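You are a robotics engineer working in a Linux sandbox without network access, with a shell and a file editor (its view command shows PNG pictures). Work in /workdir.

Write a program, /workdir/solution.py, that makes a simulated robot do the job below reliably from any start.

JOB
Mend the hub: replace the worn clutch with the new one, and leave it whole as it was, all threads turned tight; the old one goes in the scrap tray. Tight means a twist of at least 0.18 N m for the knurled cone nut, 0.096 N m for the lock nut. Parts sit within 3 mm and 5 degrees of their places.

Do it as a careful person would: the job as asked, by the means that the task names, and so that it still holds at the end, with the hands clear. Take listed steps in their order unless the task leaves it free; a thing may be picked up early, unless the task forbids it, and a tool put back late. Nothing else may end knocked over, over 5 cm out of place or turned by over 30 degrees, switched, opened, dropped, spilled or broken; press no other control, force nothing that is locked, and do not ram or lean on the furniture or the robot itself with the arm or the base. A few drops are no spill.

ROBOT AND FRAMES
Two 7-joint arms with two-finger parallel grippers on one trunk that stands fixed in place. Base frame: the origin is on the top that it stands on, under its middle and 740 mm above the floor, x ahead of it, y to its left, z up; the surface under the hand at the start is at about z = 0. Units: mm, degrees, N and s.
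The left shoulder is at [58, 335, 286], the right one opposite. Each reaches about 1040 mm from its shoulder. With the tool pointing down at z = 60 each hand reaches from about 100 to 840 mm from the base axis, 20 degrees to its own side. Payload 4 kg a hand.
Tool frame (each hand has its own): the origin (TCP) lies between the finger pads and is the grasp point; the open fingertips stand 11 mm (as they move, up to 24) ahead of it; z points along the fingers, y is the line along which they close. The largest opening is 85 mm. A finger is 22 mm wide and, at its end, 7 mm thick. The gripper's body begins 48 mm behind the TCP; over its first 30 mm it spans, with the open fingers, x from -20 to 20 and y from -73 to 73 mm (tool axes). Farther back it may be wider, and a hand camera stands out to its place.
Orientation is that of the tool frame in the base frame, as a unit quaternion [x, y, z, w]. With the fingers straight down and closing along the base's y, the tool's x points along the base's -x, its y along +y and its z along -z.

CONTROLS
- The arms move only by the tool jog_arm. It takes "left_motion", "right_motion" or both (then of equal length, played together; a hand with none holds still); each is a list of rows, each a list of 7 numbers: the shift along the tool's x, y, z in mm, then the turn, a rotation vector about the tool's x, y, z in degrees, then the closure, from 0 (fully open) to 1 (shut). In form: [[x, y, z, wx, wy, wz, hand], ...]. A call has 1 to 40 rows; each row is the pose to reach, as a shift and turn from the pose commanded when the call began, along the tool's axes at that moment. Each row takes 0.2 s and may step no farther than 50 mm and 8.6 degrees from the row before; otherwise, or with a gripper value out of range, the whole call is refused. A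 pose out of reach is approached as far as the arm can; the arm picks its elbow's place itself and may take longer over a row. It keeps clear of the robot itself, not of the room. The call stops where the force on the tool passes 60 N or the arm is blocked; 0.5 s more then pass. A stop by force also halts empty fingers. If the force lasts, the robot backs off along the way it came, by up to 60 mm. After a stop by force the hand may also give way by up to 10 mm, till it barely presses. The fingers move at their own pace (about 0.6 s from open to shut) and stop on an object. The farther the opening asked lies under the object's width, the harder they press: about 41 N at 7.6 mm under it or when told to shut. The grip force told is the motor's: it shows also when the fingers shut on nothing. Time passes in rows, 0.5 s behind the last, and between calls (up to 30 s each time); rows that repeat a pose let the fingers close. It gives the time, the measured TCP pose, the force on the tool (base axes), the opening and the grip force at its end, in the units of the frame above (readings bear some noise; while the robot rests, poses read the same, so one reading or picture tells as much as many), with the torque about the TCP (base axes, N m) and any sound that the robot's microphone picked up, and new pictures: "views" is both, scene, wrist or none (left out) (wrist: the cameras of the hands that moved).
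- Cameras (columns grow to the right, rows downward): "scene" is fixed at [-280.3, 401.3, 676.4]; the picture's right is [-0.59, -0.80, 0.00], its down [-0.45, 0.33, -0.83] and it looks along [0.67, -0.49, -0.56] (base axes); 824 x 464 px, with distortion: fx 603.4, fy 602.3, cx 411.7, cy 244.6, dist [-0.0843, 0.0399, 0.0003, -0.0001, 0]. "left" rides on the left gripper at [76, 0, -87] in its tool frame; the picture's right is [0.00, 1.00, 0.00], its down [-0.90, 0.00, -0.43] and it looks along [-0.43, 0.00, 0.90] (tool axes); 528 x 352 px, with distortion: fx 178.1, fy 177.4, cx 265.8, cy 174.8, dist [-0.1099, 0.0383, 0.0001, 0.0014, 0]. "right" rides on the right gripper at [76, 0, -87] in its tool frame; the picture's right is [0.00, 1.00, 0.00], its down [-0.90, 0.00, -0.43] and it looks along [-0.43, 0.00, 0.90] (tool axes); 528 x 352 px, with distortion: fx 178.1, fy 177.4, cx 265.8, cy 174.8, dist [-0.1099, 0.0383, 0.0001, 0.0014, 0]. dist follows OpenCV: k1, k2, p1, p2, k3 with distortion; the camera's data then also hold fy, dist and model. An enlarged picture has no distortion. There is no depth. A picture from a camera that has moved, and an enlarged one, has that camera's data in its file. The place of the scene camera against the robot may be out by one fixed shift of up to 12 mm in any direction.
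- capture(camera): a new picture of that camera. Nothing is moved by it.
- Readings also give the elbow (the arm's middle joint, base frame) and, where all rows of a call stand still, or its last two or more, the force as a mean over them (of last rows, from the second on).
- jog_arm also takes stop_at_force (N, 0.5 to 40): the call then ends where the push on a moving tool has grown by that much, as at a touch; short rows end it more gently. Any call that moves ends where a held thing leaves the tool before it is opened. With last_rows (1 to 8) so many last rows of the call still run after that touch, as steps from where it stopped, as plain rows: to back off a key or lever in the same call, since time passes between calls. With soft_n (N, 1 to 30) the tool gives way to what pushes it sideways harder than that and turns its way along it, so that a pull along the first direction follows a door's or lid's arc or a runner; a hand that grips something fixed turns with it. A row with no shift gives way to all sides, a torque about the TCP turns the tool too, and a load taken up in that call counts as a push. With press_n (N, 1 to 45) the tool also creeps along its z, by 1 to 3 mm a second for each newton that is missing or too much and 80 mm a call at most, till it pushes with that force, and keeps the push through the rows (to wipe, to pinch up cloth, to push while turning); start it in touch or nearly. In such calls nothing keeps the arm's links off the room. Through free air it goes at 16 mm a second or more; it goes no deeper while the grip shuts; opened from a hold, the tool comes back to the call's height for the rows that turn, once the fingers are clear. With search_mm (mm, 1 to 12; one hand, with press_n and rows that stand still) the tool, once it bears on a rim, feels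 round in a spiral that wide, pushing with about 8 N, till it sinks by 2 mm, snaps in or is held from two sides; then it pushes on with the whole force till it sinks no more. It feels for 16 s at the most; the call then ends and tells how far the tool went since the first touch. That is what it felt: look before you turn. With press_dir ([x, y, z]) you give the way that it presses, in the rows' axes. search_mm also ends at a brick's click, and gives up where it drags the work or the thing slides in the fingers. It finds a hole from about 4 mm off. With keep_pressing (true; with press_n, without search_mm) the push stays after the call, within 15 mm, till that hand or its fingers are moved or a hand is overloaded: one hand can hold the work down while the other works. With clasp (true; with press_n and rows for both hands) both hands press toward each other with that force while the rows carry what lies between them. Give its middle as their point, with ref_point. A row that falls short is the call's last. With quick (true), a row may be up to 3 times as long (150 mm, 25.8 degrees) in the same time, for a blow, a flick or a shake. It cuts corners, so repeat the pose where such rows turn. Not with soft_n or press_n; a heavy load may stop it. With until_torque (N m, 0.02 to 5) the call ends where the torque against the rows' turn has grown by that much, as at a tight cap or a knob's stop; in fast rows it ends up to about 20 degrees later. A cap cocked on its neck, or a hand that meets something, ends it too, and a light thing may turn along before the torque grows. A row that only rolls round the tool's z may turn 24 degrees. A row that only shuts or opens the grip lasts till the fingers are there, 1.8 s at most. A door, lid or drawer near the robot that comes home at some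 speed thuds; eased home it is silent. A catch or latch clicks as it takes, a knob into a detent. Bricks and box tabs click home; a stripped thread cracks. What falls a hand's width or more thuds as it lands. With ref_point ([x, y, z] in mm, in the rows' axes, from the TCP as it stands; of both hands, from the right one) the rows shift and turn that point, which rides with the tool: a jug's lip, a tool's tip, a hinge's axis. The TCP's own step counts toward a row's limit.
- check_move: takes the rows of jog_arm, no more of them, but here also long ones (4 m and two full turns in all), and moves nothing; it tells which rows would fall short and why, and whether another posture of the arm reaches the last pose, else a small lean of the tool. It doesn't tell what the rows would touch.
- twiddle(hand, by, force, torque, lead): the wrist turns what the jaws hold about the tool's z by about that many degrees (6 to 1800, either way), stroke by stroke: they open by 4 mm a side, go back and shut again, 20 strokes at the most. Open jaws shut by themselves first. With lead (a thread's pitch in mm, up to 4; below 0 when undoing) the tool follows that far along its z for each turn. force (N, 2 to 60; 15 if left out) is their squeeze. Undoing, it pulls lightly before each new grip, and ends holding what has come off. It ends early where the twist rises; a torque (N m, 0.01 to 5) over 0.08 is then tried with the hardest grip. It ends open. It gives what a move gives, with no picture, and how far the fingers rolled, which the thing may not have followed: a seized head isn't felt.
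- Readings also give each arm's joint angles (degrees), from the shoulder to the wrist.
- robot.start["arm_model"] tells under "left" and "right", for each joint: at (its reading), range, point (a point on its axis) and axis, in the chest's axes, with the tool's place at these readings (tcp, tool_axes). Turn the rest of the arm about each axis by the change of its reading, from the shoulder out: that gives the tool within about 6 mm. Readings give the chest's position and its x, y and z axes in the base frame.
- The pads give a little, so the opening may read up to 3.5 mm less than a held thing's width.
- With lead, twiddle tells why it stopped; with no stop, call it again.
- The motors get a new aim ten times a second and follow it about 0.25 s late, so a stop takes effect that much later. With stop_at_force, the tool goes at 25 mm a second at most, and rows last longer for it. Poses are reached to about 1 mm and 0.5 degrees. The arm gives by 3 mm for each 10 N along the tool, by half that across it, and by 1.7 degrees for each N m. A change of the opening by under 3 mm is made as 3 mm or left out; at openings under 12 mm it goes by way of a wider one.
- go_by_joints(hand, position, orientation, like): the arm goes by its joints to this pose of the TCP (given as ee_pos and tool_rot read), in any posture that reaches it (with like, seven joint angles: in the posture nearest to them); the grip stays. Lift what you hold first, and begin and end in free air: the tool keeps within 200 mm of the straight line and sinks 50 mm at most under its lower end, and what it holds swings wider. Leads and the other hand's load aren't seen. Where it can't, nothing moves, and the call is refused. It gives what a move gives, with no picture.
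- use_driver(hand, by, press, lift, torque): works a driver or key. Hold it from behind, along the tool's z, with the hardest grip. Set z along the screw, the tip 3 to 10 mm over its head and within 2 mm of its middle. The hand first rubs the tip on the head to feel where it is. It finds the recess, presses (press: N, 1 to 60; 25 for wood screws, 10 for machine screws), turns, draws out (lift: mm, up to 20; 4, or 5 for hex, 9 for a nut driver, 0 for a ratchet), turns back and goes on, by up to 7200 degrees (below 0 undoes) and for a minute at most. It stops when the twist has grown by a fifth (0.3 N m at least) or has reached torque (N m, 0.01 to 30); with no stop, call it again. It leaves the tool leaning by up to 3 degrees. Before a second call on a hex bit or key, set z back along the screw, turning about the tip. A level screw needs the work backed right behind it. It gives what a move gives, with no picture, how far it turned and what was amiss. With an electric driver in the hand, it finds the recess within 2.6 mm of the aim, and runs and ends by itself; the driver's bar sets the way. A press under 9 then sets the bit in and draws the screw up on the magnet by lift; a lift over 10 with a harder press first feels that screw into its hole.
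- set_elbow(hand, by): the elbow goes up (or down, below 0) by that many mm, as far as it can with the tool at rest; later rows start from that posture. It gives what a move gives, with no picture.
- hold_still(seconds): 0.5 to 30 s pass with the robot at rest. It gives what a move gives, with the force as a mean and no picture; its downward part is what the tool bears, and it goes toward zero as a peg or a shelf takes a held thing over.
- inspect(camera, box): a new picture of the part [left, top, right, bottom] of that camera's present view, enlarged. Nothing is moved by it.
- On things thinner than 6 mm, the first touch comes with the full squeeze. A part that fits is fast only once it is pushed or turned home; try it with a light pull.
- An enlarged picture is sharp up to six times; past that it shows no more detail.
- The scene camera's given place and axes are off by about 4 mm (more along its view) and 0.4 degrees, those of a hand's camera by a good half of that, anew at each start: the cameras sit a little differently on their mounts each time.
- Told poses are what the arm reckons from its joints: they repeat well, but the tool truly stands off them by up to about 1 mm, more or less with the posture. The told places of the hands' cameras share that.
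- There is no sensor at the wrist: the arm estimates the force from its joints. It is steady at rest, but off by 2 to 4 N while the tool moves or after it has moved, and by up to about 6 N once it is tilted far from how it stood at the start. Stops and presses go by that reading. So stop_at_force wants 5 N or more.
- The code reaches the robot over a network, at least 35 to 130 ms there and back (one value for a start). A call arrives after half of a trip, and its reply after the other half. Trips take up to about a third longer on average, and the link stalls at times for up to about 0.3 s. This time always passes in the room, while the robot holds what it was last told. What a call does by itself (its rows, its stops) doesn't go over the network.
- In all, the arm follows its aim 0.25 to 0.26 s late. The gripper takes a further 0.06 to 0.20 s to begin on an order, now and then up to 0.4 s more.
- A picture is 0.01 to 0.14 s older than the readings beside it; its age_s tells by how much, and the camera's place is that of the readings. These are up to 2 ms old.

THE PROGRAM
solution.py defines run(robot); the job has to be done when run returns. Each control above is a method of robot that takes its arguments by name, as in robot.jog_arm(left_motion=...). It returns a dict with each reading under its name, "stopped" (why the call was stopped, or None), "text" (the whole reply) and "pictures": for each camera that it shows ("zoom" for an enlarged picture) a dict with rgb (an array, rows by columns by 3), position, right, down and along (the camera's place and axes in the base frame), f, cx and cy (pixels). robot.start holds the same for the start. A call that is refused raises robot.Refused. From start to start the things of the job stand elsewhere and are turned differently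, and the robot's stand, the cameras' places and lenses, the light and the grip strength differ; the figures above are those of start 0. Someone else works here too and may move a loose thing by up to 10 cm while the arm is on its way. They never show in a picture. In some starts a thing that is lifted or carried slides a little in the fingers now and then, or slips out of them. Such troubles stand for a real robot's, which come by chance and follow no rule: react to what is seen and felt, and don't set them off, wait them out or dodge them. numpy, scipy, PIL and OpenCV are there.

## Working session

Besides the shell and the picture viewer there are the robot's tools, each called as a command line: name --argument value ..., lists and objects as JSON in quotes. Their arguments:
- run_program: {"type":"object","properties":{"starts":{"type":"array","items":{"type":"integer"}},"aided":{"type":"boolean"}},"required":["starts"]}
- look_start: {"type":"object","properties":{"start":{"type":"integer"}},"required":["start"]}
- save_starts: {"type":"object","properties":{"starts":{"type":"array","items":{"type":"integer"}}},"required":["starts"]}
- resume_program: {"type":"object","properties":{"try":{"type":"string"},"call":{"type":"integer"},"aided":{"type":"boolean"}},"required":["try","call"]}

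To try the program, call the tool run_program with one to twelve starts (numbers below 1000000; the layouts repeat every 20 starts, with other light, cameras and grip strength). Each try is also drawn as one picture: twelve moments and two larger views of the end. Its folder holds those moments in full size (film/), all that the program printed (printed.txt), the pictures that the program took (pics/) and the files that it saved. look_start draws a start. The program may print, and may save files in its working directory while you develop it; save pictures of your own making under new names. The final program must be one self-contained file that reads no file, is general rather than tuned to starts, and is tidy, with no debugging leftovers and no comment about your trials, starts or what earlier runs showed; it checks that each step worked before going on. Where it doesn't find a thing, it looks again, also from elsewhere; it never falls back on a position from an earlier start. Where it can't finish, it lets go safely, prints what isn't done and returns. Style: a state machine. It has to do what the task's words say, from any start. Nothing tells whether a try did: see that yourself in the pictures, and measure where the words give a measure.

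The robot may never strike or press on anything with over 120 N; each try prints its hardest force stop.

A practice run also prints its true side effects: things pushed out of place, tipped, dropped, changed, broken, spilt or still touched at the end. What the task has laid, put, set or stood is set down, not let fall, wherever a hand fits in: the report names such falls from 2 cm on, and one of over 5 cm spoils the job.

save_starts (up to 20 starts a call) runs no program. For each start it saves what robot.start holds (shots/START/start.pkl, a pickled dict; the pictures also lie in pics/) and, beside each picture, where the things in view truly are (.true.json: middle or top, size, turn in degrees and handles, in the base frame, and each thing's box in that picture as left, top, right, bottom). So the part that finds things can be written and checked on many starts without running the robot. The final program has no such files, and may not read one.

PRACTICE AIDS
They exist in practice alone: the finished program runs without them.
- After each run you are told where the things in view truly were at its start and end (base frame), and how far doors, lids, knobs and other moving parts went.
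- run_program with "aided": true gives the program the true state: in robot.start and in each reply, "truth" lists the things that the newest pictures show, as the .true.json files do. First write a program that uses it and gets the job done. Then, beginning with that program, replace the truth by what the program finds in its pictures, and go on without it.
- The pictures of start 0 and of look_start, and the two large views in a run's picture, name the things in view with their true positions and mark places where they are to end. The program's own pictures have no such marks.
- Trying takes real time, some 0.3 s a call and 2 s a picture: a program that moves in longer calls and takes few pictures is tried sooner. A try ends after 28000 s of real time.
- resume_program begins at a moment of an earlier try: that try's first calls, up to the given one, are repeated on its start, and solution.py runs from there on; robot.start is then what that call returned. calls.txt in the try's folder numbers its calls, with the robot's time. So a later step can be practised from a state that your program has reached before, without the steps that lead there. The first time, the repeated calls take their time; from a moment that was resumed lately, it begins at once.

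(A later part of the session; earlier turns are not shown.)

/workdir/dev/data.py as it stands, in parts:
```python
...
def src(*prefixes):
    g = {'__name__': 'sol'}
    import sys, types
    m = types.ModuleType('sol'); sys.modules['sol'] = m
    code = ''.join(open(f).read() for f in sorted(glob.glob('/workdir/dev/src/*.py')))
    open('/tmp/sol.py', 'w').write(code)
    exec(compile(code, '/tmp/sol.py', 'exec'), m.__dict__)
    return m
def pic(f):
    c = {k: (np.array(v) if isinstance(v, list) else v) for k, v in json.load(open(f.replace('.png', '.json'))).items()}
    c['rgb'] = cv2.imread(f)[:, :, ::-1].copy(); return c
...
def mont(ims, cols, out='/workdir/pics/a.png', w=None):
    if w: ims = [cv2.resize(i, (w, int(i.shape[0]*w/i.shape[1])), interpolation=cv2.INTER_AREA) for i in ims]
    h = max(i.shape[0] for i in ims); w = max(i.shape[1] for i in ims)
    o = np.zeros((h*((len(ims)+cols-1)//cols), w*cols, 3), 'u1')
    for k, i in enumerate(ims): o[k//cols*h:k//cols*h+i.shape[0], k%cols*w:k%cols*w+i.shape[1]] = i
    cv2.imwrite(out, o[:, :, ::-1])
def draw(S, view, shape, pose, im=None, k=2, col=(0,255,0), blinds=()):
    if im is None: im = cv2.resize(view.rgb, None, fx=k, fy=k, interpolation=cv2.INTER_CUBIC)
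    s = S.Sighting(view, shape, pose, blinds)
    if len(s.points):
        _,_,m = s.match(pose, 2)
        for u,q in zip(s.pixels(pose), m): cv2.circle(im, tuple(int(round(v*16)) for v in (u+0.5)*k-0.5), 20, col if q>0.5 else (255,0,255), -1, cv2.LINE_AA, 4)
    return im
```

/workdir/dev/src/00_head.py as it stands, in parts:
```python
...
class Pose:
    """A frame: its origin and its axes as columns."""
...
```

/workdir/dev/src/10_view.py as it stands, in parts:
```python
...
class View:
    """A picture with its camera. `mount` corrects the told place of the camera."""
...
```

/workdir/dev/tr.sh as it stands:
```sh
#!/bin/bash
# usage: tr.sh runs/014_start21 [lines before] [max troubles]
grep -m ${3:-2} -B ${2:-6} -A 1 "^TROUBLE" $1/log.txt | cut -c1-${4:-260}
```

```bash
cd /workdir; cat dev/src/60_job.py; cat dev/hooks.py; cat dev/data.py
```

```text
# ---------------------------------------------------------------- the job

STROKE = 240.0
THREAD = THREAD_TURNS * 360.0
SURVEY = ((250, -300), (250, -80), (250, 140), (130, 50))
PATIENCE = 8


class Job:
    """The state machine. Each state does one step, checks it, and gives the next state."""

    def __init__(self, robot):
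        self.robot = robot
        self.arm = Arm(robot, "right")
        self.bench = Bench(self.arm)
        self.stack = [WORN_CLUTCH, SHELL, SPROCKET, CONE_NUT, LOCK_NUT]
        self.undone = {CONE_NUT: 0.0, LOCK_NUT: 0.0}
        self.tight = set(NUTS)
        self.scrapped = False
        self.missing = None
        self.spins = {}
        self.troubles = 0

    def run(self):
        state = self.survey
        while state:
            try:
                state = state()
            except (Trouble, self.robot.Refused) as trouble:
                print(f"{state.__name__}: {trouble}")
                self.troubles += 1
                state = self.recover if self.troubles <= PATIENCE else None

    def next_step(self):
        bench, top = self.bench, self.stack[-1] if self.stack else None
        if self.arm.mount is None:
            return self.find_hub
        if bench.tray is None:
            return self.find_tray
        if self.missing:
            return self.search_for
        if bench.held is WORN_CLUTCH:
            return self.scrap
        if bench.held:
            return self.put_on if self.scrapped else self.set_down
        if WORN_CLUTCH in self.stack:
            return self.unscrew if top in NUTS else self.take_off
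        if top in NUTS and top not in self.tight:
            return self.screw_on
        if len(self.stack) < len(MENDED):
            return self.pick_up
        return self.withdraw

    # -- finding things

    def survey(self):
        """Put the left arm out of the way and map the table."""
        arm, table = self.arm, self.bench.table
        left = Arm(self.robot, "left")
        for each in (left, arm):
            table.add(each.view(each.lens))
        left.go(Pose(at(left.aim.pos, 460), left.aim.rot))
        left.swing(at(left.shoulder + 400 * heading(60), 460), -140, [-60, 10, 0, 80, 0, 90, 140])
        arm.go(Pose(at(arm.aim.pos, 430), arm.aim.rot))
        for place in SURVEY:
            rot = pointing_down(min(180, arm.azimuth(at(place, 0)) + 145) if place[0] > 200 else 90, 12)
            arm.move(Pose(at(at(place, 0) - rot @ CAMERA, 430), rot))
            table.add(arm.capture())
        return self.next_step

    def find_hub(self):
        """The hub is a black sprocket high over a blue plate."""
        arm, bench, table = self.arm, self.bench, self.bench.table
        blue = table.evidence("blue", 10)
        scores = (ndimage.uniform_filter(table.evidence("black", 117), 7)
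                  * np.minimum(ndimage.uniform_filter(blue, 13) / 0.04, 1))
        for place in list(table.peaks(scores, 70, 0.12))[:3]:
            bench.travel(Pose(at(place, 320), pointing_down(arm.azimuth(place) - 120)))
            table.add(arm.capture())
            pose, match = bench.sight(SPROCKET, upright(place, SPROCKET.seat), 35)
            if match > 0.25:
                bench.hub = at(pose.pos, 0)
                bench.places = {part: upright(pose.pos, part.seat) for part in self.stack}
                plate = table.GROUND[(blue > 0.4) & table.within(bench.hub, 90)] - bench.hub
                along = np.linalg.svd(plate, full_matrices=False)[2][0]
                bench.brake_arm = [bench.hub + k * along for k in (-90, -60, -30, 30, 60, 90)]
                table.cap(table.within(bench.hub, 85), 20)
                return self.measure_hub
        raise Trouble("the hub isn't in sight")

    def measure_hub(self):
        arm, bench = self.arm, self.bench
        sights = []
        for height, roll in ((270, -120), (195, -120), (195, 0), (195, 120)):
            arm.spin(arm.roll - roll)
            arm.go(Pose(at(bench.hub, height), pointing_down(arm.azimuth(bench.hub) + roll)))
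            arm.rest()
            view = arm.zoom(at(bench.hub, 125), 48)
            for part in (LOCK_NUT, SPROCKET):
                pose, match = bench.sight(part, bench.places[part], 9, rise=2, view=view)
                if match > GOOD_MATCH:
                    sights.append((view, part, pose))
                    bench.places[part] = pose
        if len(sights) < 6 or bench.calibrate(sights) > 2:
            arm.mount = None
            raise Trouble("the hub can't be measured")
        self.spins = {part: pose.spin for part, pose in bench.places.items()}
        bench.places = {part: upright(bench.hub, part.seat, self.spins[part]) for part in self.stack}
        self.missing = NEW_CLUTCH, None
        return self.next_step

    def find_tray(self):
        bench, table = self.bench, self.bench.table
        red = table.evidence("red", 14)
        for place in list(table.peaks(ndimage.uniform_filter(red, 9), 120, 0.2))[:3]:
            view = bench.look_from(place, 300)
            pose, share = bench.sight_tray(view, place) if view else (None, 0)
            if share > 0.5:
                bench.tray = pose
                table.cap(ndimage.binary_dilation(red > 0.3, iterations=2) & table.within(place, 110), 0)
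                return self.next_step
        raise Trouble("the scrap tray isn't in sight")

    def search_for(self):
        """Find a part whose place isn't known: back on the axle, near where it was last, or anywhere."""
        bench, (part, near) = self.bench, self.missing
        if near is not None and distance(near, bench.hub) < 30 and self.is_seated(part):
            self.stack.append(part)
            self.missing = None
            return self.next_step
        around = [] if near is None else [near + 80 * heading(angle) for angle in (0, 120, 240)]
        for lookouts in (around, [at(place, 0) for place in SURVEY]):
            since = len(bench.table.views) if lookouts else 0
            for place in lookouts:
                bench.look_from(place, 300)
            for place in bench.odd_spots(part, since)[:6]:
                if bench.look_from(place, 170):
                    pose, match = bench.sight(part, upright(place), 25)
                    if match > GOOD_MATCH:
                        bench.places[part] = pose
                        bench.table.cap(bench.table.within(pose.pos, 25) & (bench.table.heights < 50), 0)
                        self.missing = None
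                        return self.next_step
        raise Trouble(f"the {part.name} isn't in sight")

    def resting(self, part):
        """Where a part's foot is on the hub; a nut stands as high as it is undone."""
        return at(self.bench.hub, part.seat + self.undone.get(part, 0) / 360 * PITCH)

    def is_seated(self, part):
        arm, bench = self.arm, self.bench
        guess = upright(bench.hub, self.resting(part)[2], self.spins.get(part, 0))
        arm.fingers(FULL_OPENING)
        bench.travel(Pose(at(bench.hub, 200), pointing_down(arm.azimuth(bench.hub) + np.clip(arm.roll, -120, 120))))
        arm.rest()
        pose, match = bench.sight(part, guess, 3, rise=3)
        if match > 0.25:
            bench.places[part] = Pose(guess.pos, pose.rot)
        return match > 0.25

    # -- handling

    def close_on(self, part, pose):
        """Shut the fingers on a part that stands at `pose`."""
        arm, bench = self.arm, self.bench
        arm.fingers(part.width - 9)
        if abs(arm.width - part.width) > 2:
            raise Trouble(f"the fingers missed the {part.name}")
        hold = arm.pose.inverse() * pose
        middle = hold.place(part.shape.height / 2 * UP)
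        bench.held, bench.hold, arm.loaded = part, hold.shifted([0, -middle[1], 0]), True
        del bench.places[part]
        if part in self.stack:
            self.stack.remove(part)
        bench.sight_held()

    def let_go(self, pose, rise=HOVER):
        """Open the fingers on a part that now stands at `pose`, and draw the hand up."""
        arm, bench = self.arm, self.bench
        part, bench.held, arm.loaded = bench.held, None, False
        bench.places[part] = pose
        if bench.on_hub(pose):
            self.stack.append(part)
        arm.fingers(part.width + 14)
        arm.go(arm.aim.shifted(rise * UP))
        arm.rest()

    def lift(self, height):
        """Lift the held part until its foot is at that height; tells whether it came freely."""
        arm, bench = self.arm, self.bench
        return arm.feel(arm.aim.shifted((height - (arm.aim * bench.hold).pos[2]) * UP), 20)

    def lower(self, goal, force):
        """Bring the held part down to `goal` until it bears; gives how far above that it stopped."""
        self.arm.feel(goal.shifted(-4 * UP), force)
        return self.arm.pose.pos[2] - goal.pos[2]

    def carrying(self, foot, spins):
        """The tool's poses at which the held part stands upright at `foot`."""
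        return [upright(foot, foot[2], spin) * self.bench.hold.inverse() for spin in spins]

    def flats(self, nut, pose, roll):
        """The tool's yaw nearest to that roll at which the fingers meet the nut's flats."""
        yaw = self.arm.azimuth(pose.pos) + roll
        return yaw + wrap(pose.spin + 90 - yaw, 60) if nut.shape.sides else yaw

    def reach_for_nut(self, nut, roll):
        arm, bench = self.arm, self.bench
        arm.fingers(nut.width + 14)
        guess = Pose(self.resting(nut), bench.places[nut].rot)
        bench.travel(nut.grip.tool(guess.pos, self.flats(nut, guess, roll)).shifted(40 * UP))
        arm.rest()
        pose, match = bench.sight(nut, guess, 3)
        if match < 0.2:
            raise Trouble(f"the {nut.name} isn't on the axle")
        arm.go(nut.grip.tool(guess.pos, self.flats(nut, pose, roll)), stride=15)

    def stroke(self, nut, angle, squeeze, back=True):
        """Grip the nut and turn it along its thread; then open and turn back."""
        angles = np.linspace(0, angle, int(abs(angle) / 23.9) + 2)
        rows = [((0, 0, PITCH * a / 360), (0, 0, a), nut.width - squeeze) for a in angles]
        if back:
            rows += [(rows[-1][0], (0, 0, a), nut.width + 10) for a in angles[::-1]]
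        if not self.arm.jog(rows):
            raise Trouble(f"the {nut.name} doesn't turn: {self.arm.reading['stopped']}")
        self.undone[nut] = np.clip(self.undone[nut] - angle, 0, THREAD)

    def unscrew(self):
        arm, bench, nut = self.arm, self.bench, self.stack[-1]
        self.reach_for_nut(nut, -STROKE / 2)
        self.tight.discard(nut)
        while self.undone[nut] < THREAD:
            self.stroke(nut, -STROKE, 9)
        self.stroke(nut, -STROKE / 2, 9, back=False)
        pose = upright(bench.hub, self.resting(nut)[2], yaw_of(arm.pose.rot) + 90)
        self.close_on(nut, pose)
        if not self.lift(AXLE_TOP + 12):
            self.let_go(pose)
            self.undone[nut] -= 2 * STROKE
            raise Trouble(f"the {nut.name} is still on its thread")
        return self.next_step

    def take_off(self):
        arm, bench, part = self.arm, self.bench, self.stack[-1]
        pose = bench.places[part]
        arm.fingers(part.width + 16)
        tools = [part.grip.tool(pose.pos, yaw) for yaw in ANY_YAW]
        height = AXLE_TOP + 20 - part.seat if part.grip.lean else HOVER
        goal = bench.hover(bench.ranked(tools, arm.opening, ["hub", *self.stack]), height)
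        arm.rest()
        _, match = bench.sight(part, pose, 4)
        if match < 0.2:
            raise Trouble(f"the {part.name} isn't on the hub")
        arm.go(goal, stride=15)
        arm.rest()
        self.close_on(part, pose)
        if not self.lift(AXLE_TOP + 12):
            raise Trouble(f"the {part.name} doesn't lift")
        return self.next_step

    def set_down(self):
        bench, part = self.bench, self.bench.held
        spot = bench.free_spot(part)
        goal = bench.hover(bench.ranked(self.carrying(spot, ANY_YAW), part.width + 16), 30)
        self.arm.rest()
        bench.sight_held()
        self.lower(goal, 8)
        self.let_go(upright(spot, 0, (goal * bench.hold).spin))
        bench.places[part], _ = bench.sight(part, bench.places[part], 12)
        return self.next_step

    def scrap(self):
        arm, bench = self.arm, self.bench
        for _ in range(4):
            aimed = at(bench.tray.pos, TRAY_FLOOR)
            goal = bench.hover(bench.ranked(self.carrying(aimed, ANY_YAW), WORN_CLUTCH.width + 16, ["tray"]), 90)
            bench.tray, share = bench.sight_tray(arm.capture(), aimed)
            if distance(bench.tray.pos, aimed) < 12:
                break
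        bench.sight_held()
        self.lower(goal, 8)
        self.let_go(upright(aimed, TRAY_FLOOR), 90)
        bench.sight(WORN_CLUTCH, upright(aimed, TRAY_FLOOR), 12)
        self.scrapped = True
        return self.next_step

    def pick_up(self):
        arm, bench = self.arm, self.bench
        part = MENDED[len(self.stack)] if self.scrapped else WORN_CLUTCH
        arm.fingers(part.width + 20)
        guess = upright(bench.places[part].pos, 0, bench.places[part].spin)
        yaws = guess.spin + 90 + np.arange(0, 360, 60) if part is LOCK_NUT else ANY_YAW
        goal = bench.hover(bench.ranked([part.grip.tool(guess.pos, yaw) for yaw in yaws], arm.opening, [part]))
        arm.rest()
        pose, match = bench.sight(part, guess, 14)
        if match < GOOD_MATCH:
            self.missing = part, bench.places.pop(part).pos
            raise Trouble(f"the {part.name} isn't where it was")
        pose = upright(pose.pos, 0, pose.spin)
        goal = part.grip.tool(pose.pos, self.flats(part, pose, arm.roll) if part is LOCK_NUT else yaw_of(goal.rot))
        arm.go(goal.shifted(28 * UP))
        if not arm.feel(goal, 12):
            raise Trouble("the fingers met something")
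        arm.rest()
        self.close_on(part, pose)
        self.lift(25)
        return self.next_step

    def put_on(self):
        arm, bench, part = self.arm, self.bench, self.bench.held
        foot = self.resting(part)
        spins = self.spins.get(part, 0) + np.arange(0, 360, 20)
        over = (AXLE_TOP + 5 - foot[2]) * UP
        goal = bench.hover(bench.ranked(self.carrying(foot, spins), part.width + 16, ["hub", *self.stack]), over[2] + 10)
        arm.rest()
        spin = (goal * bench.hold).spin
        hold, match = bench.sight_held()
        if match > 0.25 and np.linalg.norm(hold.place(part.shape.height * UP) - bench.hold.place(part.shape.height * UP)) > 2.5:
            bench.hold = hold
        goal = self.carrying(foot, [spin])[0]
        arm.go(goal.shifted(over))
        short = self.lower(goal, 10)
        if short > 3:
            raise Trouble(f"the {part.name} stops {short:.0f} mm over its seat")
        self.let_go(upright(foot, foot[2], spin), AXLE_TOP + 20 - part.seat if part.grip.lean else HOVER)
        bench.sight(part, bench.places[part], 4, rise=3)
        return self.next_step

    def screw_on(self):
        arm, bench, nut = self.arm, self.bench, self.stack[-1]
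        squeeze = 6 if nut is LOCK_NUT else 9
        self.reach_for_nut(nut, STROKE / 2)
        while self.undone[nut] > 100:
            self.stroke(nut, min(STROKE, self.undone[nut] - 60), squeeze)
        arm.fingers(nut.width - squeeze)
        widths = []
        for _ in range(20):
            arm.jog([((0, 0, PITCH * 10 / 360), (0, 0, 10), arm.opening)] * 2)
            widths.append(arm.width)
            if widths[-1] > min(widths) + 0.5:
                break
        else:
            raise Trouble(f"the {nut.name} doesn't get tight")
        self.tight.add(nut)
        self.undone[nut] = 0.0
        arm.fingers(nut.width + 14)
        arm.go(arm.aim.shifted(40 * UP))
        arm.rest()
        bench.places[nut], _ = bench.sight(nut, upright(bench.hub, nut.seat), 3, rise=3)
        return self.next_step

    def recover(self):
        """After a trouble: note a part that is gone from the fingers, and get the hand clear."""
        arm, bench = self.arm, self.bench
        arm.rest()
        if bench.held and not arm.holds:
            self.missing = bench.held, (arm.pose * bench.hold).pos
            bench.held, arm.loaded = None, False
        if bench.held:
            self.lift(AXLE_TOP + 15)
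        else:
            arm.fingers(min(arm.width + 14, FULL_OPENING))
            arm.go(Pose(at(arm.aim.pos, max(arm.aim.pos[2], 210)), arm.aim.rot), stride=20)
        return self.next_step

    def withdraw(self):
        self.arm.go(Pose(at(self.arm.aim.pos, 330), self.arm.aim.rot))
        print("The hub is mended and the worn clutch is in the scrap tray.")


def run(robot):
    Job(robot).run()


# ======== DEV HOOKS (not in the final program)
import pickle as _pk, traceback as _tb
np.set_printoptions(precision=1, suppress=True, linewidth=200)
_LOG = open('log.txt', 'a'); _REC = []; _G = {'n': 0, 'truth': {}, 't': 0}
_NAMES = {'lock nut': 'lock nut', 'cone nut': 'knurled cone nut', 'sprocket': 'sprocket driver', 'shell': 'hub shell', 'new clutch': 'clutch', 'worn clutch': 'worn clutch'}
def _log(*a): print(*a, file=_LOG, flush=True)
class _Robot:
    def __init__(s, r): s.r = r; s.start = r.start; s.Refused = r.Refused
    def __getattr__(s, name):
        f = getattr(s.r, name)
        def call(**kw):
            _G['n'] += 1
            r = f(**kw)
            _G['t'] = r.get('t', _G['t'])
            if name in ('inspect', 'capture'):
                _G['truth'] = {t['name']: t for t in r.get('truth', []) if 'centre' in t}
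                for p in r['pictures'].values(): p['call'] = _G['n']
            elif name == 'check_move':
                if 'every row' not in r['text']: _log(f"  #{_G['n']} check", r['text'][27:200])
            elif name != 'hold_still':
                h = 'left' if 'left_motion' in kw or kw.get('hand') == 'left' else 'right'
                ex = [l for l in r['text'].split('\n') if not l.startswith(('left', 'right', 'chest', 't:'))]
                R = Rotation.from_quat(r[h + '_tool_rot']).as_matrix()
                _log(f"  #{_G['n']} {name[:3]}{len(kw.get(h + '_motion', []))} t={r['t']:.0f} p={np.array(r[h + '_ee_pos'])} yaw={yaw_of(R):.0f} ln={np.degrees(np.arccos(min(1, -R[2, 2]))):.1f} F={np.array(r[h + '_force'])} w={r[h + '_width']} g={r[h + '_grip_force']:.0f} q1={r[h + '_joint angles'][0]:.0f} q7={r[h + '_joint angles'][6]:.0f}", ' | '.join(ex).replace('(right hand)', '').replace('the force on the tool changed by as much as was asked; the commanded pose now lies on the row', 'TOUCH ').replace("'s line, as far along as the tool got", '')[:300])
            return r
        return call
_vi = View.__init__
def _view_init(s, picture, mount=None): _vi(s, picture, mount); s.call = picture.get('call')
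View.__init__ = _view_init
_refine = refine
def refine(view, shape, guess, spread, blinds=(), axes=np.eye(3)):
    pose, match = _refine(view, shape, guess, spread, blinds, axes)
    part = next((p for p in (*MENDED, WORN_CLUTCH) if p.shape is shape), None)
    if part:
        t = _G['truth'].get(_NAMES[part.name]); b = _G['job'].bench; mid = pose.place(shape.height / 2 * UP)
        kind = 'held' if b.held is part else 'hub' if b.on_hub(pose) else 'table'
        ex = ''
        if kind == 'held':
            h = b.arm.pose.inverse(); m0 = b.hold.place(shape.height / 2 * UP); ex = f"hold{m0} seen-hold={h.place(mid) - m0} pitch={rotvec_of((h * pose).rot @ b.hold.rot.T)}"
            if t: ex += f" true-hold={h.place(t['centre']) - m0}"
        _log(f"   #{view.call} SEE {part.name} {kind} m={match:.2f} {mid} tilt={pose.tilt:.1f} spin={bearing(pose.rot[:, 0]):.0f}", f"err={mid - t['centre']} ttilt={t.get('tilt')} tyaw={t.get('yaw')}" if t else '', ex)
        _REC.append(dict(call=view.call, part=part.name, kind=kind, pos=pose.pos, rot=pose.rot, match=match, truth=t, cam=(view.pose.pos, view.pose.rot), covered=np.packbits(view.covered), tool=(b.arm.pose.pos, b.arm.pose.rot), width=b.arm.width, hub=b.hub, hold=(b.hold.pos, b.hold.rot) if b.held else None, state=_G.get('state')))
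    return pose, match
_st = Bench.sight_tray
def _sight_tray(s, view, near):
    p, share = _st(s, view, near); t = _G['truth'].get('scrap tray')
    _log(f"   #{view.call} TRAY {p.pos} share={share:.2f}", f"err={p.pos[:2] - t['centre'][:2]}" if t else ''); return p, share
Bench.sight_tray = _sight_tray
_cal = Bench.calibrate
def _calibrate(s, sights):
    r = _cal(s, sights); _log('   CAL', s.hub, s.arm.mount.pos, rotvec_of(s.arm.mount.rot) * 10, 'rms', round(r, 2)); return r
Bench.calibrate = _calibrate
def _wrap(name):
    f = getattr(Job, name)
    def g(s, *a, **k):
        _G['state'] = name
        if name != 'next_step': _log(f"STATE {name} #{_G['n']} t={_G['t']:.0f} stack={len(s.stack)} held={s.bench.held.name if s.bench.held else None}")
        try: return f(s, *a, **k)
        except (Trouble, s.robot.Refused) as e:
            _log('TROUBLE', name, e)
            if 'truth' in s.robot.start:
                s.robot.hold_still(seconds=1.0); T = {}
                for cam in ('scene', 'right'): s.robot.capture(camera=cam); T.update(_G['truth'])
                _log('  TRUTH', '; '.join(f"{k} {np.array(T[v]['centre'])} {T[v].get('tilt')}" for k, v in _NAMES.items() if v in T))
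            raise
    g.__name__ = name; setattr(Job, name, g)
for _n in 'survey find_hub measure_hub find_tray find_clutch next_step unscrew take_off set_down scrap pick_up put_on screw_on withdraw recover search_for stand_up check give_up'.split():
    if hasattr(Job, _n): _wrap(_n)
def run(robot):
    job = _G['job'] = Job(_Robot(robot))
    try: job.run()
    except Exception as e:
        _log(_tb.format_exc()); print('EXC', _G.get('state'), repr(e)[:200])
        for cam in ('right', 'scene'):
            job.robot.capture(camera=cam); _log('END', {k: (t['centre'], t.get('tilt')) for k, t in _G['truth'].items() if 'leaf' not in k})
    _pk.dump(_REC, open('rec.pkl', 'wb'))
import glob, json, pickle, os, numpy as np, cv2
np.set_printoptions(precision=2, suppress=True, linewidth=170)
def src(*prefixes):
    g = {'__name__': 'sol'}
    import sys, types
    m = types.ModuleType('sol'); sys.modules['sol'] = m
    code = ''.join(open(f).read() for f in sorted(glob.glob('/workdir/dev/src/*.py')))
    open('/tmp/sol.py', 'w').write(code)
    exec(compile(code, '/tmp/sol.py', 'exec'), m.__dict__)
    return m
def pic(f):
    c = {k: (np.array(v) if isinstance(v, list) else v) for k, v in json.load(open(f.replace('.png', '.json'))).items()}
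    c['rgb'] = cv2.imread(f)[:, :, ::-1].copy(); return c
def truth0(start):
    d = {}
    for f in glob.glob(f'/workdir/shots/{start % 20}/pics/*.true.json'):
        for t in json.load(open(f))['things']:
            d[t['name']] = np.array(t.get('centre', t.get('top'))); d[t['name'] + ' yaw'] = t['yaw']
    return d
def mont(ims, cols, out='/workdir/pics/a.png', w=None):
    if w: ims = [cv2.resize(i, (w, int(i.shape[0]*w/i.shape[1])), interpolation=cv2.INTER_AREA) for i in ims]
    h = max(i.shape[0] for i in ims); w = max(i.shape[1] for i in ims)
    o = np.zeros((h*((len(ims)+cols-1)//cols), w*cols, 3), 'u1')
    for k, i in enumerate(ims): o[k//cols*h:k//cols*h+i.shape[0], k%cols*w:k%cols*w+i.shape[1]] = i
    cv2.imwrite(out, o[:, :, ::-1])
def draw(S, view, shape, pose, im=None, k=2, col=(0,255,0), blinds=()):
    if im is None: im = cv2.resize(view.rgb, None, fx=k, fy=k, interpolation=cv2.INTER_CUBIC)
    s = S.Sighting(view, shape, pose, blinds)
    if len(s.points):
        _,_,m = s.match(pose, 2)
        for u,q in zip(s.pixels(pose), m): cv2.circle(im, tuple(int(round(v*16)) for v in (u+0.5)*k-0.5), 20, col if q>0.5 else (255,0,255), -1, cv2.LINE_AA, 4)
    return im
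```

View /workdir/start0/pics/000_scene.png

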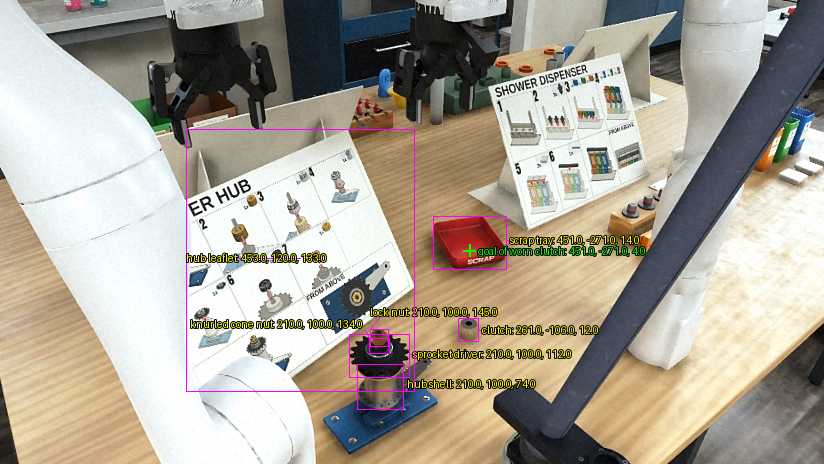

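```bash
cd /workdir; ls runs/014_start21 runs/014_start20; ls runs/014_start21/film; for s in 21 33 37; do echo == $s; dev/tr.sh runs/014_start$s 8 1 230; done
```

```text
runs/014_start20:
calls.txt
film
film.png
log.txt
pics
printed.txt
rec.pkl
solution.py

runs/014_start21:
calls.txt
film
film.png
log.txt
pics
printed.txt
rec.pkl
solution.py
00_0s.png
01_34s.png
02_95s.png
03_141s.png
04_244s.png
05_327s.png
06_482s.png
07_652s.png
08_773s.png
09_895s.png
10_1027s.png
11_1128s.png
== 21
   #122 SEE sprocket hub m=0.63 [210.8  51.3 111.6] tilt=0.0 spin=-0 err=[ 0.8  1.3 -0.4] ttilt=0 tyaw=-90.0 
  #123 jog4 t=267 p=[210.9  52.6 142.3] yaw=80 ln=0.2 F=[-0.1  0.   3. ] w=50.7 g=0 q1=55 q7=0 
  #125 jog1 t=269 p=[210.8  52.7 142.5] yaw=80 ln=0.2 F=[0.3 0.  2.8] w=34.4 g=30 q1=55 q7=0 
   #126 SEE sprocket held m=0.55 [210.9  50.7 111. ] tilt=0.1 spin=-0 err=[ 0.9  0.7 -1. ] ttilt=0 tyaw=-90.0 hold[-1.8 -0.  30.7] seen-hold=[-0.2  0.5  0.8] pitch=[-0.1  0.  -0.1] true-hold=[-1.1 -0.3 -0.2]
  #127 jog14 t=273 p=[210.6  52.2 212.7] yaw=80 ln=0.2 F=[-0.8  1.  -0.7] w=34.4 g=31 q1=53 q7=3 
STATE set_down #127 t=273 stack=2 held=sprocket
  #129 jog2 t=274 p=[210.7  52.3 262.6] yaw=80 ln=0.2 F=[-0.1  0.8  0.3] w=34.4 g=31 q1=52 q7=4 
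  #130 jog6 t=276 p=[241.3 253.3 261.6] yaw=80 ln=0.1 F=[-0.1  0.8  0.6] w=26.0 g=0 q1=66 q7=1 heard: thud | stopped in row 6 : the held thing left the tool; the commanded pose is now the measured one
TROUBLE set_down the part has left the fingers
  TRUTH lock nut [100. 161.   5.] 0; cone nut [309. -79.   6.] 0; sprocket [152. 146.  16.] 180; shell [210.  50.  74.] 0; new clutch [307. 105.  12.] 0; worn clutch [210.  50.  79.] 0
== 33
  #285 jog2 t=453 p=[448.9  89.5 210.9] yaw=100 ln=0.2 F=[ 0.3 -1.8  1.1] w=38.7 g=0 q1=74 q7=-100 
   #287 SEE cone nut hub m=0.42 [449.5  88.4 137.3] tilt=0.0 spin=140 err=[-0.5 -1.6 -2.7] ttilt=0 tyaw=-80.0 
STATE screw_on #287 t=454 stack=4 held=None
  #288 jog9 t=457 p=[449.1  89.5 210.5] yaw=167 ln=0.1 F=[ 0.2 -1.1  1.1] w=38.7 g=0 q1=69 q7=-39 
  #289 jog1 t=458 p=[448.5  89.8 200.2] yaw=167 ln=0.1 F=[-0.2 -1.5  0.7] w=38.7 g=0 q1=69 q7=-39 
   #291 SEE cone nut hub m=0.37 [449.7  90.2 139.9] tilt=0.0 spin=140 err=[-0.3  0.2 -0.1] ttilt=0 tyaw=-80.0 
  #292 jog3 t=460 p=[448.8  89.9 159.6] yaw=167 ln=0.2 F=[-0.6 -1.5 -0.3] w=38.7 g=0 q1=69 q7=-37 
  #293 jog24 t=465 p=[450.2  90.3 159.2] yaw=8 ln=0.6 F=[8.7 5.  0.5] w=24.9 g=32 q1=79 q7=-175 
TROUBLE screw_on the cone nut doesn't turn: None
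  TRUTH lock nut [311.   1.   5.] 0; cone nut [450.  90. 140.] 0; sprocket [449.  89. 112.] 0; shell [449.  90.  74.] 0; new clutch [449.  89.  79.] 0; worn clutch [294. 215.  16.] 0
== 37
  #207 check : row 5 (row 5: the arm would meet the robot's body; short by 29.0 mm and 0.0 degrees; no clear posture reaches the last pose from here; it does with the tool turned by [-3.
  #208 check : row 2, 3, 4 (row 2: joint 6 at its end (1 is at the shoulder); short by 43.0 mm and 1.0 degrees; no clear posture reaches the last pose from here; it does with the tool tu
  #209 check : row 3, 4 (row 3: the arm would meet the robot's body; short by 216.0 mm and 0.0 degrees; no clear posture reaches the last pose from here; it does with the tool turned by 
  #210 check : row 4, 5 (row 4: the arm would meet the robot's body; short by 253.0 mm and 0.0 degrees; no clear posture reaches the last pose from here; it does with the tool turned by 
  #211 check : row 3, 4 (row 3: the arm would meet the robot's body; short by 114.0 mm and 0.0 degrees; no clear posture reaches the last pose from here; it does with the tool turned by 
  #212 check : row 3, 4 (row 3: the arm would meet the robot's body; short by 279.0 mm and 0.0 degrees; no clear posture reaches the last pose from here; it does with the tool turned by 
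  #213 check : row 3, 4, 5 (row 3: the arm would meet the robot's body; short by 14.0 mm and 3.0 degrees; no clear posture reaches the last pose from here; it does with the tool turned b
  #214 check : row 3, 4, 5 (row 3: the arm would meet the robot's body; short by 10.0 mm and 2.0 degrees; no clear posture reaches the last pose from here; it does with the tool turned b
TROUBLE pick_up the hand can't get there
  TRUTH lock nut [251. -38.   5.] 0; cone nut [ 281. -129.    6.] 0; sprocket [ 400. -119.   16.] 0; shell [242. 252.  37.] 0; new clutch [ 90. -49.  12.] 0; worn clutch [ 290. -282.   16.] 0
```

```bash
cd /workdir; dev/tr.sh runs/014_start25 16 1 250 | tail -18; echo; dev/tr.sh runs/014_start24 0 5 200; cat runs/014_start21/printed.txt | head -20; grep -h "left the tool" runs/01[234]*/log.txt | cut -c1-140
```

```text
  #337 jog1 t=563 p=[208.8  47.5 218.2] yaw=58 ln=0.3 F=[-0.7  0.3 -0.2] w=38.8 g=0 q1=29 q7=-36 
  #338 jog4 t=565 p=[101.4 160.2 220.2] yaw=70 ln=0.6 F=[0.  0.9 0.3] w=38.8 g=0 q1=54 q7=-42 
  #339 jog4 t=567 p=[100.3 160.2  81.6] yaw=70 ln=0.6 F=[0.3 0.8 0.4] w=38.8 g=0 q1=58 q7=-49 
   #341 SEE lock nut table m=0.91 [102.1 162.3   5.2] tilt=0.0 spin=160 err=[ 0.1 -0.7  0.2] ttilt=0 tyaw=40.0 
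  #342 jog1 t=569 p=[100.5 160.   55.1] yaw=70 ln=0.6 F=[0.2 1.9 0. ] w=38.8 g=0 q1=58 q7=-52 
  #343 jog6 t=571 p=[ 99.6 159.7  27.1] yaw=70 ln=0.6 F=[0.3 0.7 1. ] w=38.8 g=0 q1=60 q7=-53 
  #345 jog1 t=573 p=[ 99.7 160.   27.5] yaw=70 ln=0.6 F=[0.3 0.9 1.3] w=18.9 g=33 q1=59 q7=-53 
   #346 SEE lock nut held m=0.88 [100.9 162.8   4.8] tilt=0.1 spin=160 err=[-0.1 -0.2 -0.2] ttilt=0 tyaw=40.0 hold[ 2.8 -0.  22.5] seen-hold=[0.1 0.4 0.3] pitch=[ 0.  -0.1 -0.1] true-hold=[0.3 0.4 0. ]
  #347 jog6 t=576 p=[100.1 160.6  53.6] yaw=70 ln=0.6 F=[-1.4  1.3 -0.8] w=18.9 g=33 q1=59 q7=-51 
STATE put_on #347 t=576 stack=4 held=lock nut
  #349 jog5 t=577 p=[100.7 159.3 222.5] yaw=70 ln=0.6 F=[-1.   1.2 -0.4] w=18.9 g=33 q1=54 q7=-42 
  #350 jog4 t=579 p=[207.3  44.7 220.9] yaw=61 ln=1.0 F=[-1.   1.9 -0.3] w=18.9 g=34 q1=28 q7=-34 
  #351 jog1 t=580 p=[206.9  44.3 195.9] yaw=61 ln=0.8 F=[-0.2  0.5  1.4] w=18.9 g=33 q1=28 q7=-36 
   #353 SEE lock nut held m=0.82 [208.7  46.7 174.2] tilt=0.2 spin=151 err=[ 0.7 -0.3  0.2] ttilt=0 tyaw=31.0 hold[ 2.8 -0.  22.5] seen-hold=[-0.3  0.6 -0.4] pitch=[ 0.  -0.1 -0.2] true-hold=[-0.4 -0.2 -0.2]
  #354 jog1 t=582 p=[207.2  44.7 186.3] yaw=61 ln=0.9 F=[-0.6  0.8  0.3] w=18.9 g=33 q1=29 q7=-37 
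  #355 jog4 t=583 p=[207.1  45.  181. ] yaw=61 ln=0.9 F=[0.1 1.3 0.4] w=18.9 g=33 q1=30 q7=-37 stopped in row 4 : TOUCH 
TROUBLE put_on the lock nut stops 8 mm over its seat
  TRUTH lock nut [209.  48. 159.] 2; cone nut [210.  50. 134.] 0; sprocket [210.  49. 112.] 0; shell [209.  50.  74.] 0; new clutch [209.  49.  79.] 0; worn clutch [ 210. -163.   16.] 0

TROUBLE search_for the new clutch isn't in sight
  TRUTH lock nut [110. 100. 145.] 0; cone nut [110. 100. 134.] 0; sprocket [110. 100. 112.] 0; shell [110. 100.  74.] 0; new clutch [  3. 120.  12.] 0
--
TROUBLE put_on the new clutch stops 87 mm over its seat
  TRUTH lock nut [200. -40.   5.] 0; cone nut [210. 261.   6.] 0; sprocket [220.  61.  16.] 0; shell [220. 171.  37.] 0; new clutch [110.  95. 166.] 1; worn clutch [ 243. -248.   16.] 0
--
TROUBLE put_on the right arm stopped short: no room
  TRUTH lock nut [200. -40.   5.] 0; cone nut [210. 261.   6.] 0; sprocket [220.  61.  16.] 0; shell [220. 171.  37.] 0; new clutch [111.  94. 172.] 1
set_down: the part has left the fingers
search_for: the sprocket isn't in sight
search_for: the sprocket isn't in sight
search_for: the sprocket isn't in sight
search_for: the sprocket isn't in sight
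search_for: the sprocket isn't in sight
search_for: the sprocket isn't in sight
search_for: the sprocket isn't in sight
search_for: the sprocket isn't in sight
  #144 jog26 t=301 p=[210.9  52.5 178.7] yaw=80 ln=0.1 F=[0.1 0.1 1.8] w=34.0 g=0 q1=56 q7=3 stopped in row 12 (right hand): the held thing 
  #130 jog6 t=276 p=[241.3 253.3 261.6] yaw=80 ln=0.1 F=[-0.1  0.8  0.6] w=26.0 g=0 q1=66 q7=1 heard: thud | stopped in row 6 : the held thi
```

```bash
cd /workdir; cat dev/kin.py | head -50; python3 - <<'E'
import pickle,numpy as np
np.set_printoptions(precision=2,suppress=True,linewidth=150)
s=pickle.load(open('shots/0/start.pkl','rb'))
m=s['arm_model']['right']
for k,v in m.items(): print(k,np.array(v).tolist())
E
```

```text
import numpy as np, pickle
from scipy.spatial.transform import Rotation as Rot
np.set_printoptions(precision=1, suppress=True, linewidth=160)
def fk(m, q, chest=np.array([0,0,285.8])):
    R=np.eye(3); t=np.zeros(3); pts=[]; ax=[]
    for i in range(7):
        p=np.array(m['point'][i]); a=np.array(m['axis'][i]); a=a/np.linalg.norm(a)
        pts.append(R@p+t+chest); ax.append(R@a)
        Ri=Rot.from_rotvec(a*np.radians(q[i]-m['at'][i])).as_matrix()
        t=t+R@(p-Ri@p); R=R@Ri
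    return R@np.array(m['tcp'])+t+chest, R@np.array(m['tool_axes']).T, np.array(pts), np.array(ax)
if __name__=='__main__':
    s=pickle.load(open('shots/6/start.pkl','rb')); m=s['arm_model']['right']
    for q in ([112.6,43.8,71.9,98.2,-43.8,71.6,-90.1],[29.1,58.7,-86.2,95.1,59.0,83.8,118.8],[47.8,32.7,-34.7,96.3,21.3,57.6,90.1]):
        p,R,pts,ax=fk(m,q); print(p,R[:,0],R[:,2],'elbow',pts[3],'wrist',pts[5])
    for q in ([0,0,0,0,0,0,0],[0,30,0,90,0,60,0]):
        for h in ('left','right'):
            p,R,pts,ax=fk(s['arm_model'][h],q); print(h,q,p,R[:,0],R[:,2],pts[1],pts[3],pts[5])
    p,R,pts,ax=fk(s['arm_model']['left'],[-76.6,29.9,-89.3,74.1,30.7,103.3,175.3]); print('left',p,pts[3])
    import cv2
    N=[];D=[]
    for st,a,b in ((4,(397,385),(283,0)),(0,(550,430),(824,50)),(13,(428,165),(442,0)),(11,(520,345),(700,135)),(17,(346,322),(178,0)),(16,(322,383),(20,20))):
        c=pickle.load(open(f'shots/{st}/start.pkl','rb'))['pictures']['scene']
        K=np.array([[c['f'],0,c['cx']],[0,c['fy'],c['cy']],[0,0,1]])
        u=cv2.undistortPoints(np.array([[a],[b]],float),K,c['dist'])[:,0]
        r=[c['along']+x*c['right']+y*c['down'] for x,y in u]; n=np.cross(*r); n/=np.linalg.norm(n); N.append(n); D.append(n@c['position'])
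    N=np.array(N);D=np.array(D)
    for z in (130,400,700):
        x,res,*_=np.linalg.lstsq(N[:,:2],D-N[:,2]*z,rcond=None); print('mast',z,x,res)
    c=pickle.load(open('shots/4/start.pkl','rb'))['pictures']['scene']
    c2=pickle.load(open('shots/0/start.pkl','rb'))['pictures']['scene']
    import sys; sys.path.insert(0,'dev')
    exec(open('dev/lib.py').read().split('LOG =')[0])
    im=[]
    for st,box in ((4,(300,330,480,464)),(0,(470,350,650,464)),(9,(240,360,400,464)),(13,(370,120,490,230))):
        c=pickle.load(open(f'shots/{st}/start.pkl','rb'))['pictures']['scene']; I=cv2.resize(c['rgb'][box[1]:box[3],box[0]:box[2],::-1],None,fx=3,fy=3)
        for z in (0,130):
            P=[[x,y,z] for x,y in ((-85,-25),(65,-25),(65,25),(-85,25))] if z else [[40*np.cos(a),40*np.sin(a),0] for a in np.arange(0,6.3,.3)]
            cv2.polylines(I,[((project(c,P)-box[:2])*3).astype(int)],True,(0,255,255))
        o=np.zeros((402,540,3),'u1'); o[:I.shape[0],:I.shape[1]]=I; im.append(o)
    cv2.imwrite('pics/a.png',np.vstack([np.hstack(im[:2]),np.hstack(im[2:])]))
at [17.87, 8.94, -21.4, 88.43, 3.25, 83.25, 140.52]
range [[-175.0, 175.0], [-126.0, 126.0], [-175.0, 175.0], [2.0, 145.0], [-175.0, 175.0], [-117.0, 117.0], [-175.0, 175.0]]
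point [[60.0, -330.0, -128.3], [61.6, -335.1, 0.0], [94.7, -331.2, 207.9], [121.8, -316.2, 416.0], [277.7, -179.8, 391.9], [358.9, -112.9, 379.5], [358.7, -112.7, 212.0]]
axis [[0.0, 0.0, 1.0], [-0.3069, 0.9517, 0.0], [-0.1479, -0.0477, -0.9879], [-0.6288, 0.7755, 0.0567], [-0.7672, -0.6306, 0.1175], [-0.6349, 0.7726, 0.0004], [0.0002, -0.0003, 1.0]]
slides [False, False, False, False, False, False, False]
tcp [358.7, -112.6, 70.0]
tool_axes [[-1.0, 0.0012, 0.0002], [0.0012, 1.0, 0.0003], [-0.0002, 0.0003, -1.0]]
```

```bash
cd /workdir; cat > dev/x2.py <<'E'
import sys; sys.path.insert(0,'dev')
from data import *
S=src()
ims=[]
P={p.name:p for p in (*S.MENDED,S.WORN_CLUTCH)}
for run,want in (('014_start20',[('cone nut','table'),('cone nut','hub'),('lock nut','table')]),('014_start27',[('cone nut','table'),('new clutch','table'),('worn clutch','table')]),('014_start38',[('cone nut','table'),('sprocket','table'),('shell','table')])):
    R=pickle.load(open(f'runs/{run}/rec.pkl','rb'))
    for name,kind in want:
        r=[r for r in R if r['part']==name and r['kind']==kind][-1]
        v=S.View(pic(f"runs/{run}/pics/{r['call']:03d}_zoom.png")); v.pose=S.Pose(*r['cam'])
        im=v.rgb.copy()
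        if run!='014_start20': im=draw(S,v,P[name].shape,S.Pose(r['pos'],r['rot']),k=1)
        ims.append(im[:,60:-60])
mont(ims,3)
E
python3 dev/x2.py
```

```text
Traceback (most recent call last):
  File "/workdir/dev/x2.py", line 10, in <module>
    v=S.View(pic(f"runs/{run}/pics/{r['call']:03d}_zoom.png")); v.pose=S.Pose(*r['cam'])
             ~~~^^^^^^^^^^^^^^^^^^^^^^^^^^^^^^^^^^^^^^^^^^^^^
  File "/workdir/dev/data.py", line 12, in pic
    c = {k: (np.array(v) if isinstance(v, list) else v) for k, v in json.load(open(f.replace('.png', '.json'))).items()}
                                                                              ~~~~^^^^^^^^^^^^^^^^^^^^^^^^^^^^
FileNotFoundError: [Errno 2] No such file or directory: 'runs/014_start20/pics/255_zoom.json'
```

View /workdir/pics/a.png

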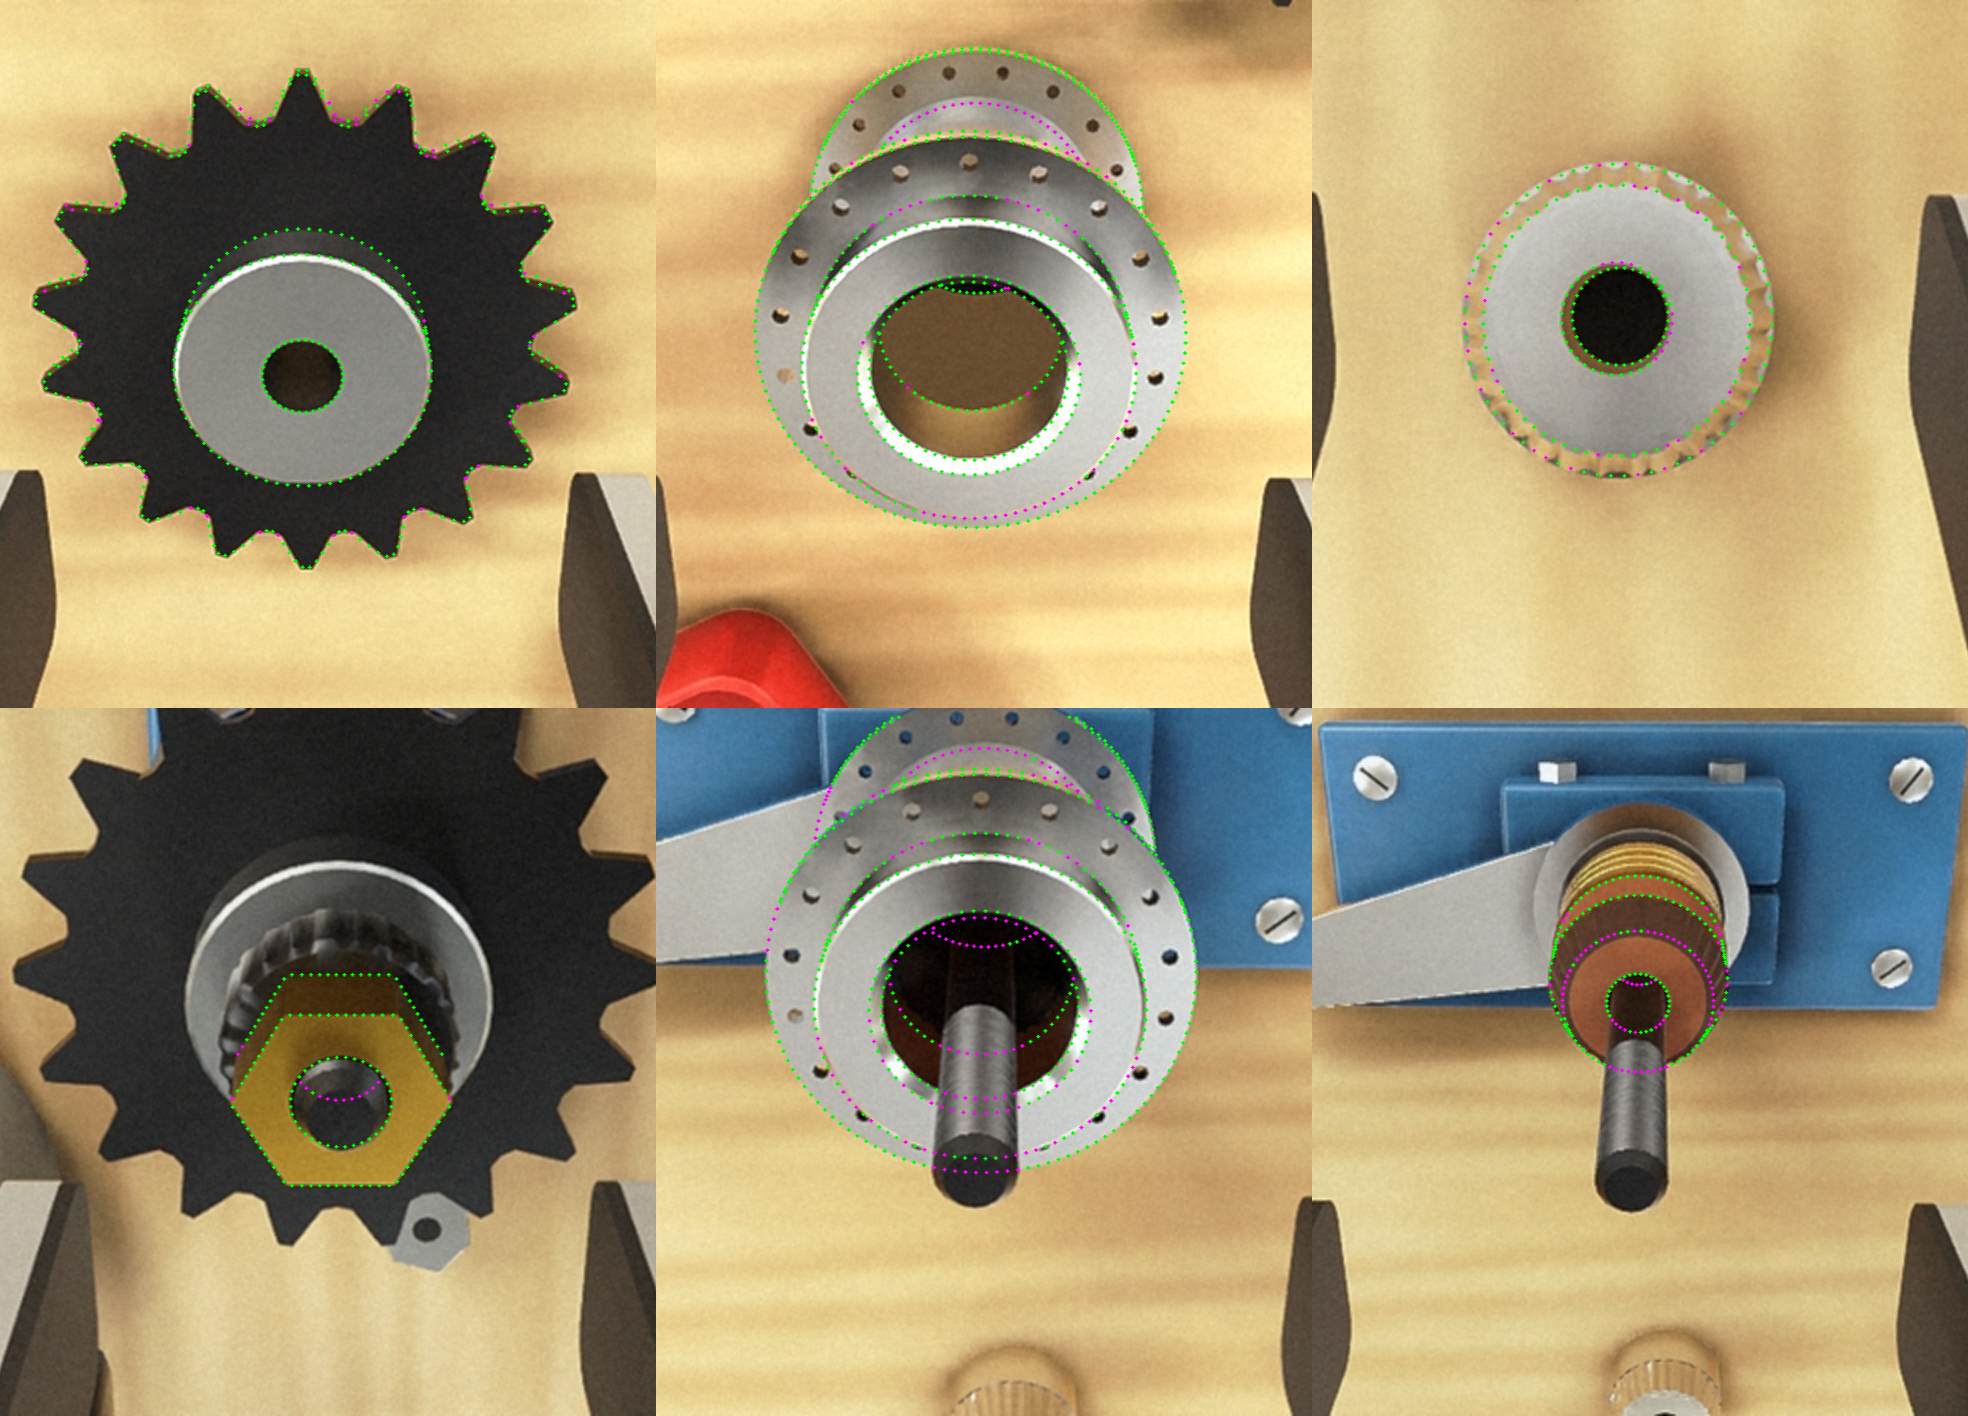

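```bash
cd /workdir; ls runs/014_start20/pics | grep png | tr '\n' ' '; echo; grep -c . runs/014_start20/calls.txt; grep -E "inspect|capture" runs/014_start20/calls.txt | cut -c1-20 | awk '{print $1}' | tr '\n' ' '; du -sh runs; df -h /workdir | tail -1
```

```text
000_left.png 000_right.png 000_scene.png 007_right.png 011_right.png 014_right.png 018_right.png 024_right.png 025_zoom.png 030_zoom.png 034_zoom.png 039_zoom.png 044_zoom.png 050_right.png 056_right.png 057_zoom.png 064_zoom.png 085_zoom.png 093_zoom.png 099_zoom.png 106_zoom.png 123_zoom.png 130_zoom.png 136_zoom.png 142_zoom.png 146_zoom.png 154_zoom.png 159_zoom.png 167_zoom.png 171_zoom.png 179_zoom.png 184_zoom.png 190_zoom.png 195_zoom.png 202_right.png 203_zoom.png 209_zoom.png 215_zoom.png 220_zoom.png 228_zoom.png 234_zoom.png 240_zoom.png 246_zoom.png 253_zoom.png 260_zoom.png 267_zoom.png 272_zoom.png 279_zoom.png 286_zoom.png 292_zoom.png 297_zoom.png 305_zoom.png 311_zoom.png 316_zoom.png 345_zoom.png 351_zoom.png 356_zoom.png 364_zoom.png 370_zoom.png 374_zoom.png 399_zoom.png 
355
6 9 12 15 20 21 25 29 33 37 42 47 48 54 66 73 78 84 96 103 108 114 118 125 130 137 141 148 153 159 163 170 171 176 182 187 194 200 206 211 218 224 231 236 243 249 255 260 267 273 278 304 310 315 322 328 332 354 493M	runs
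/dev/vda        252G  2.0G   80G   3% /
```

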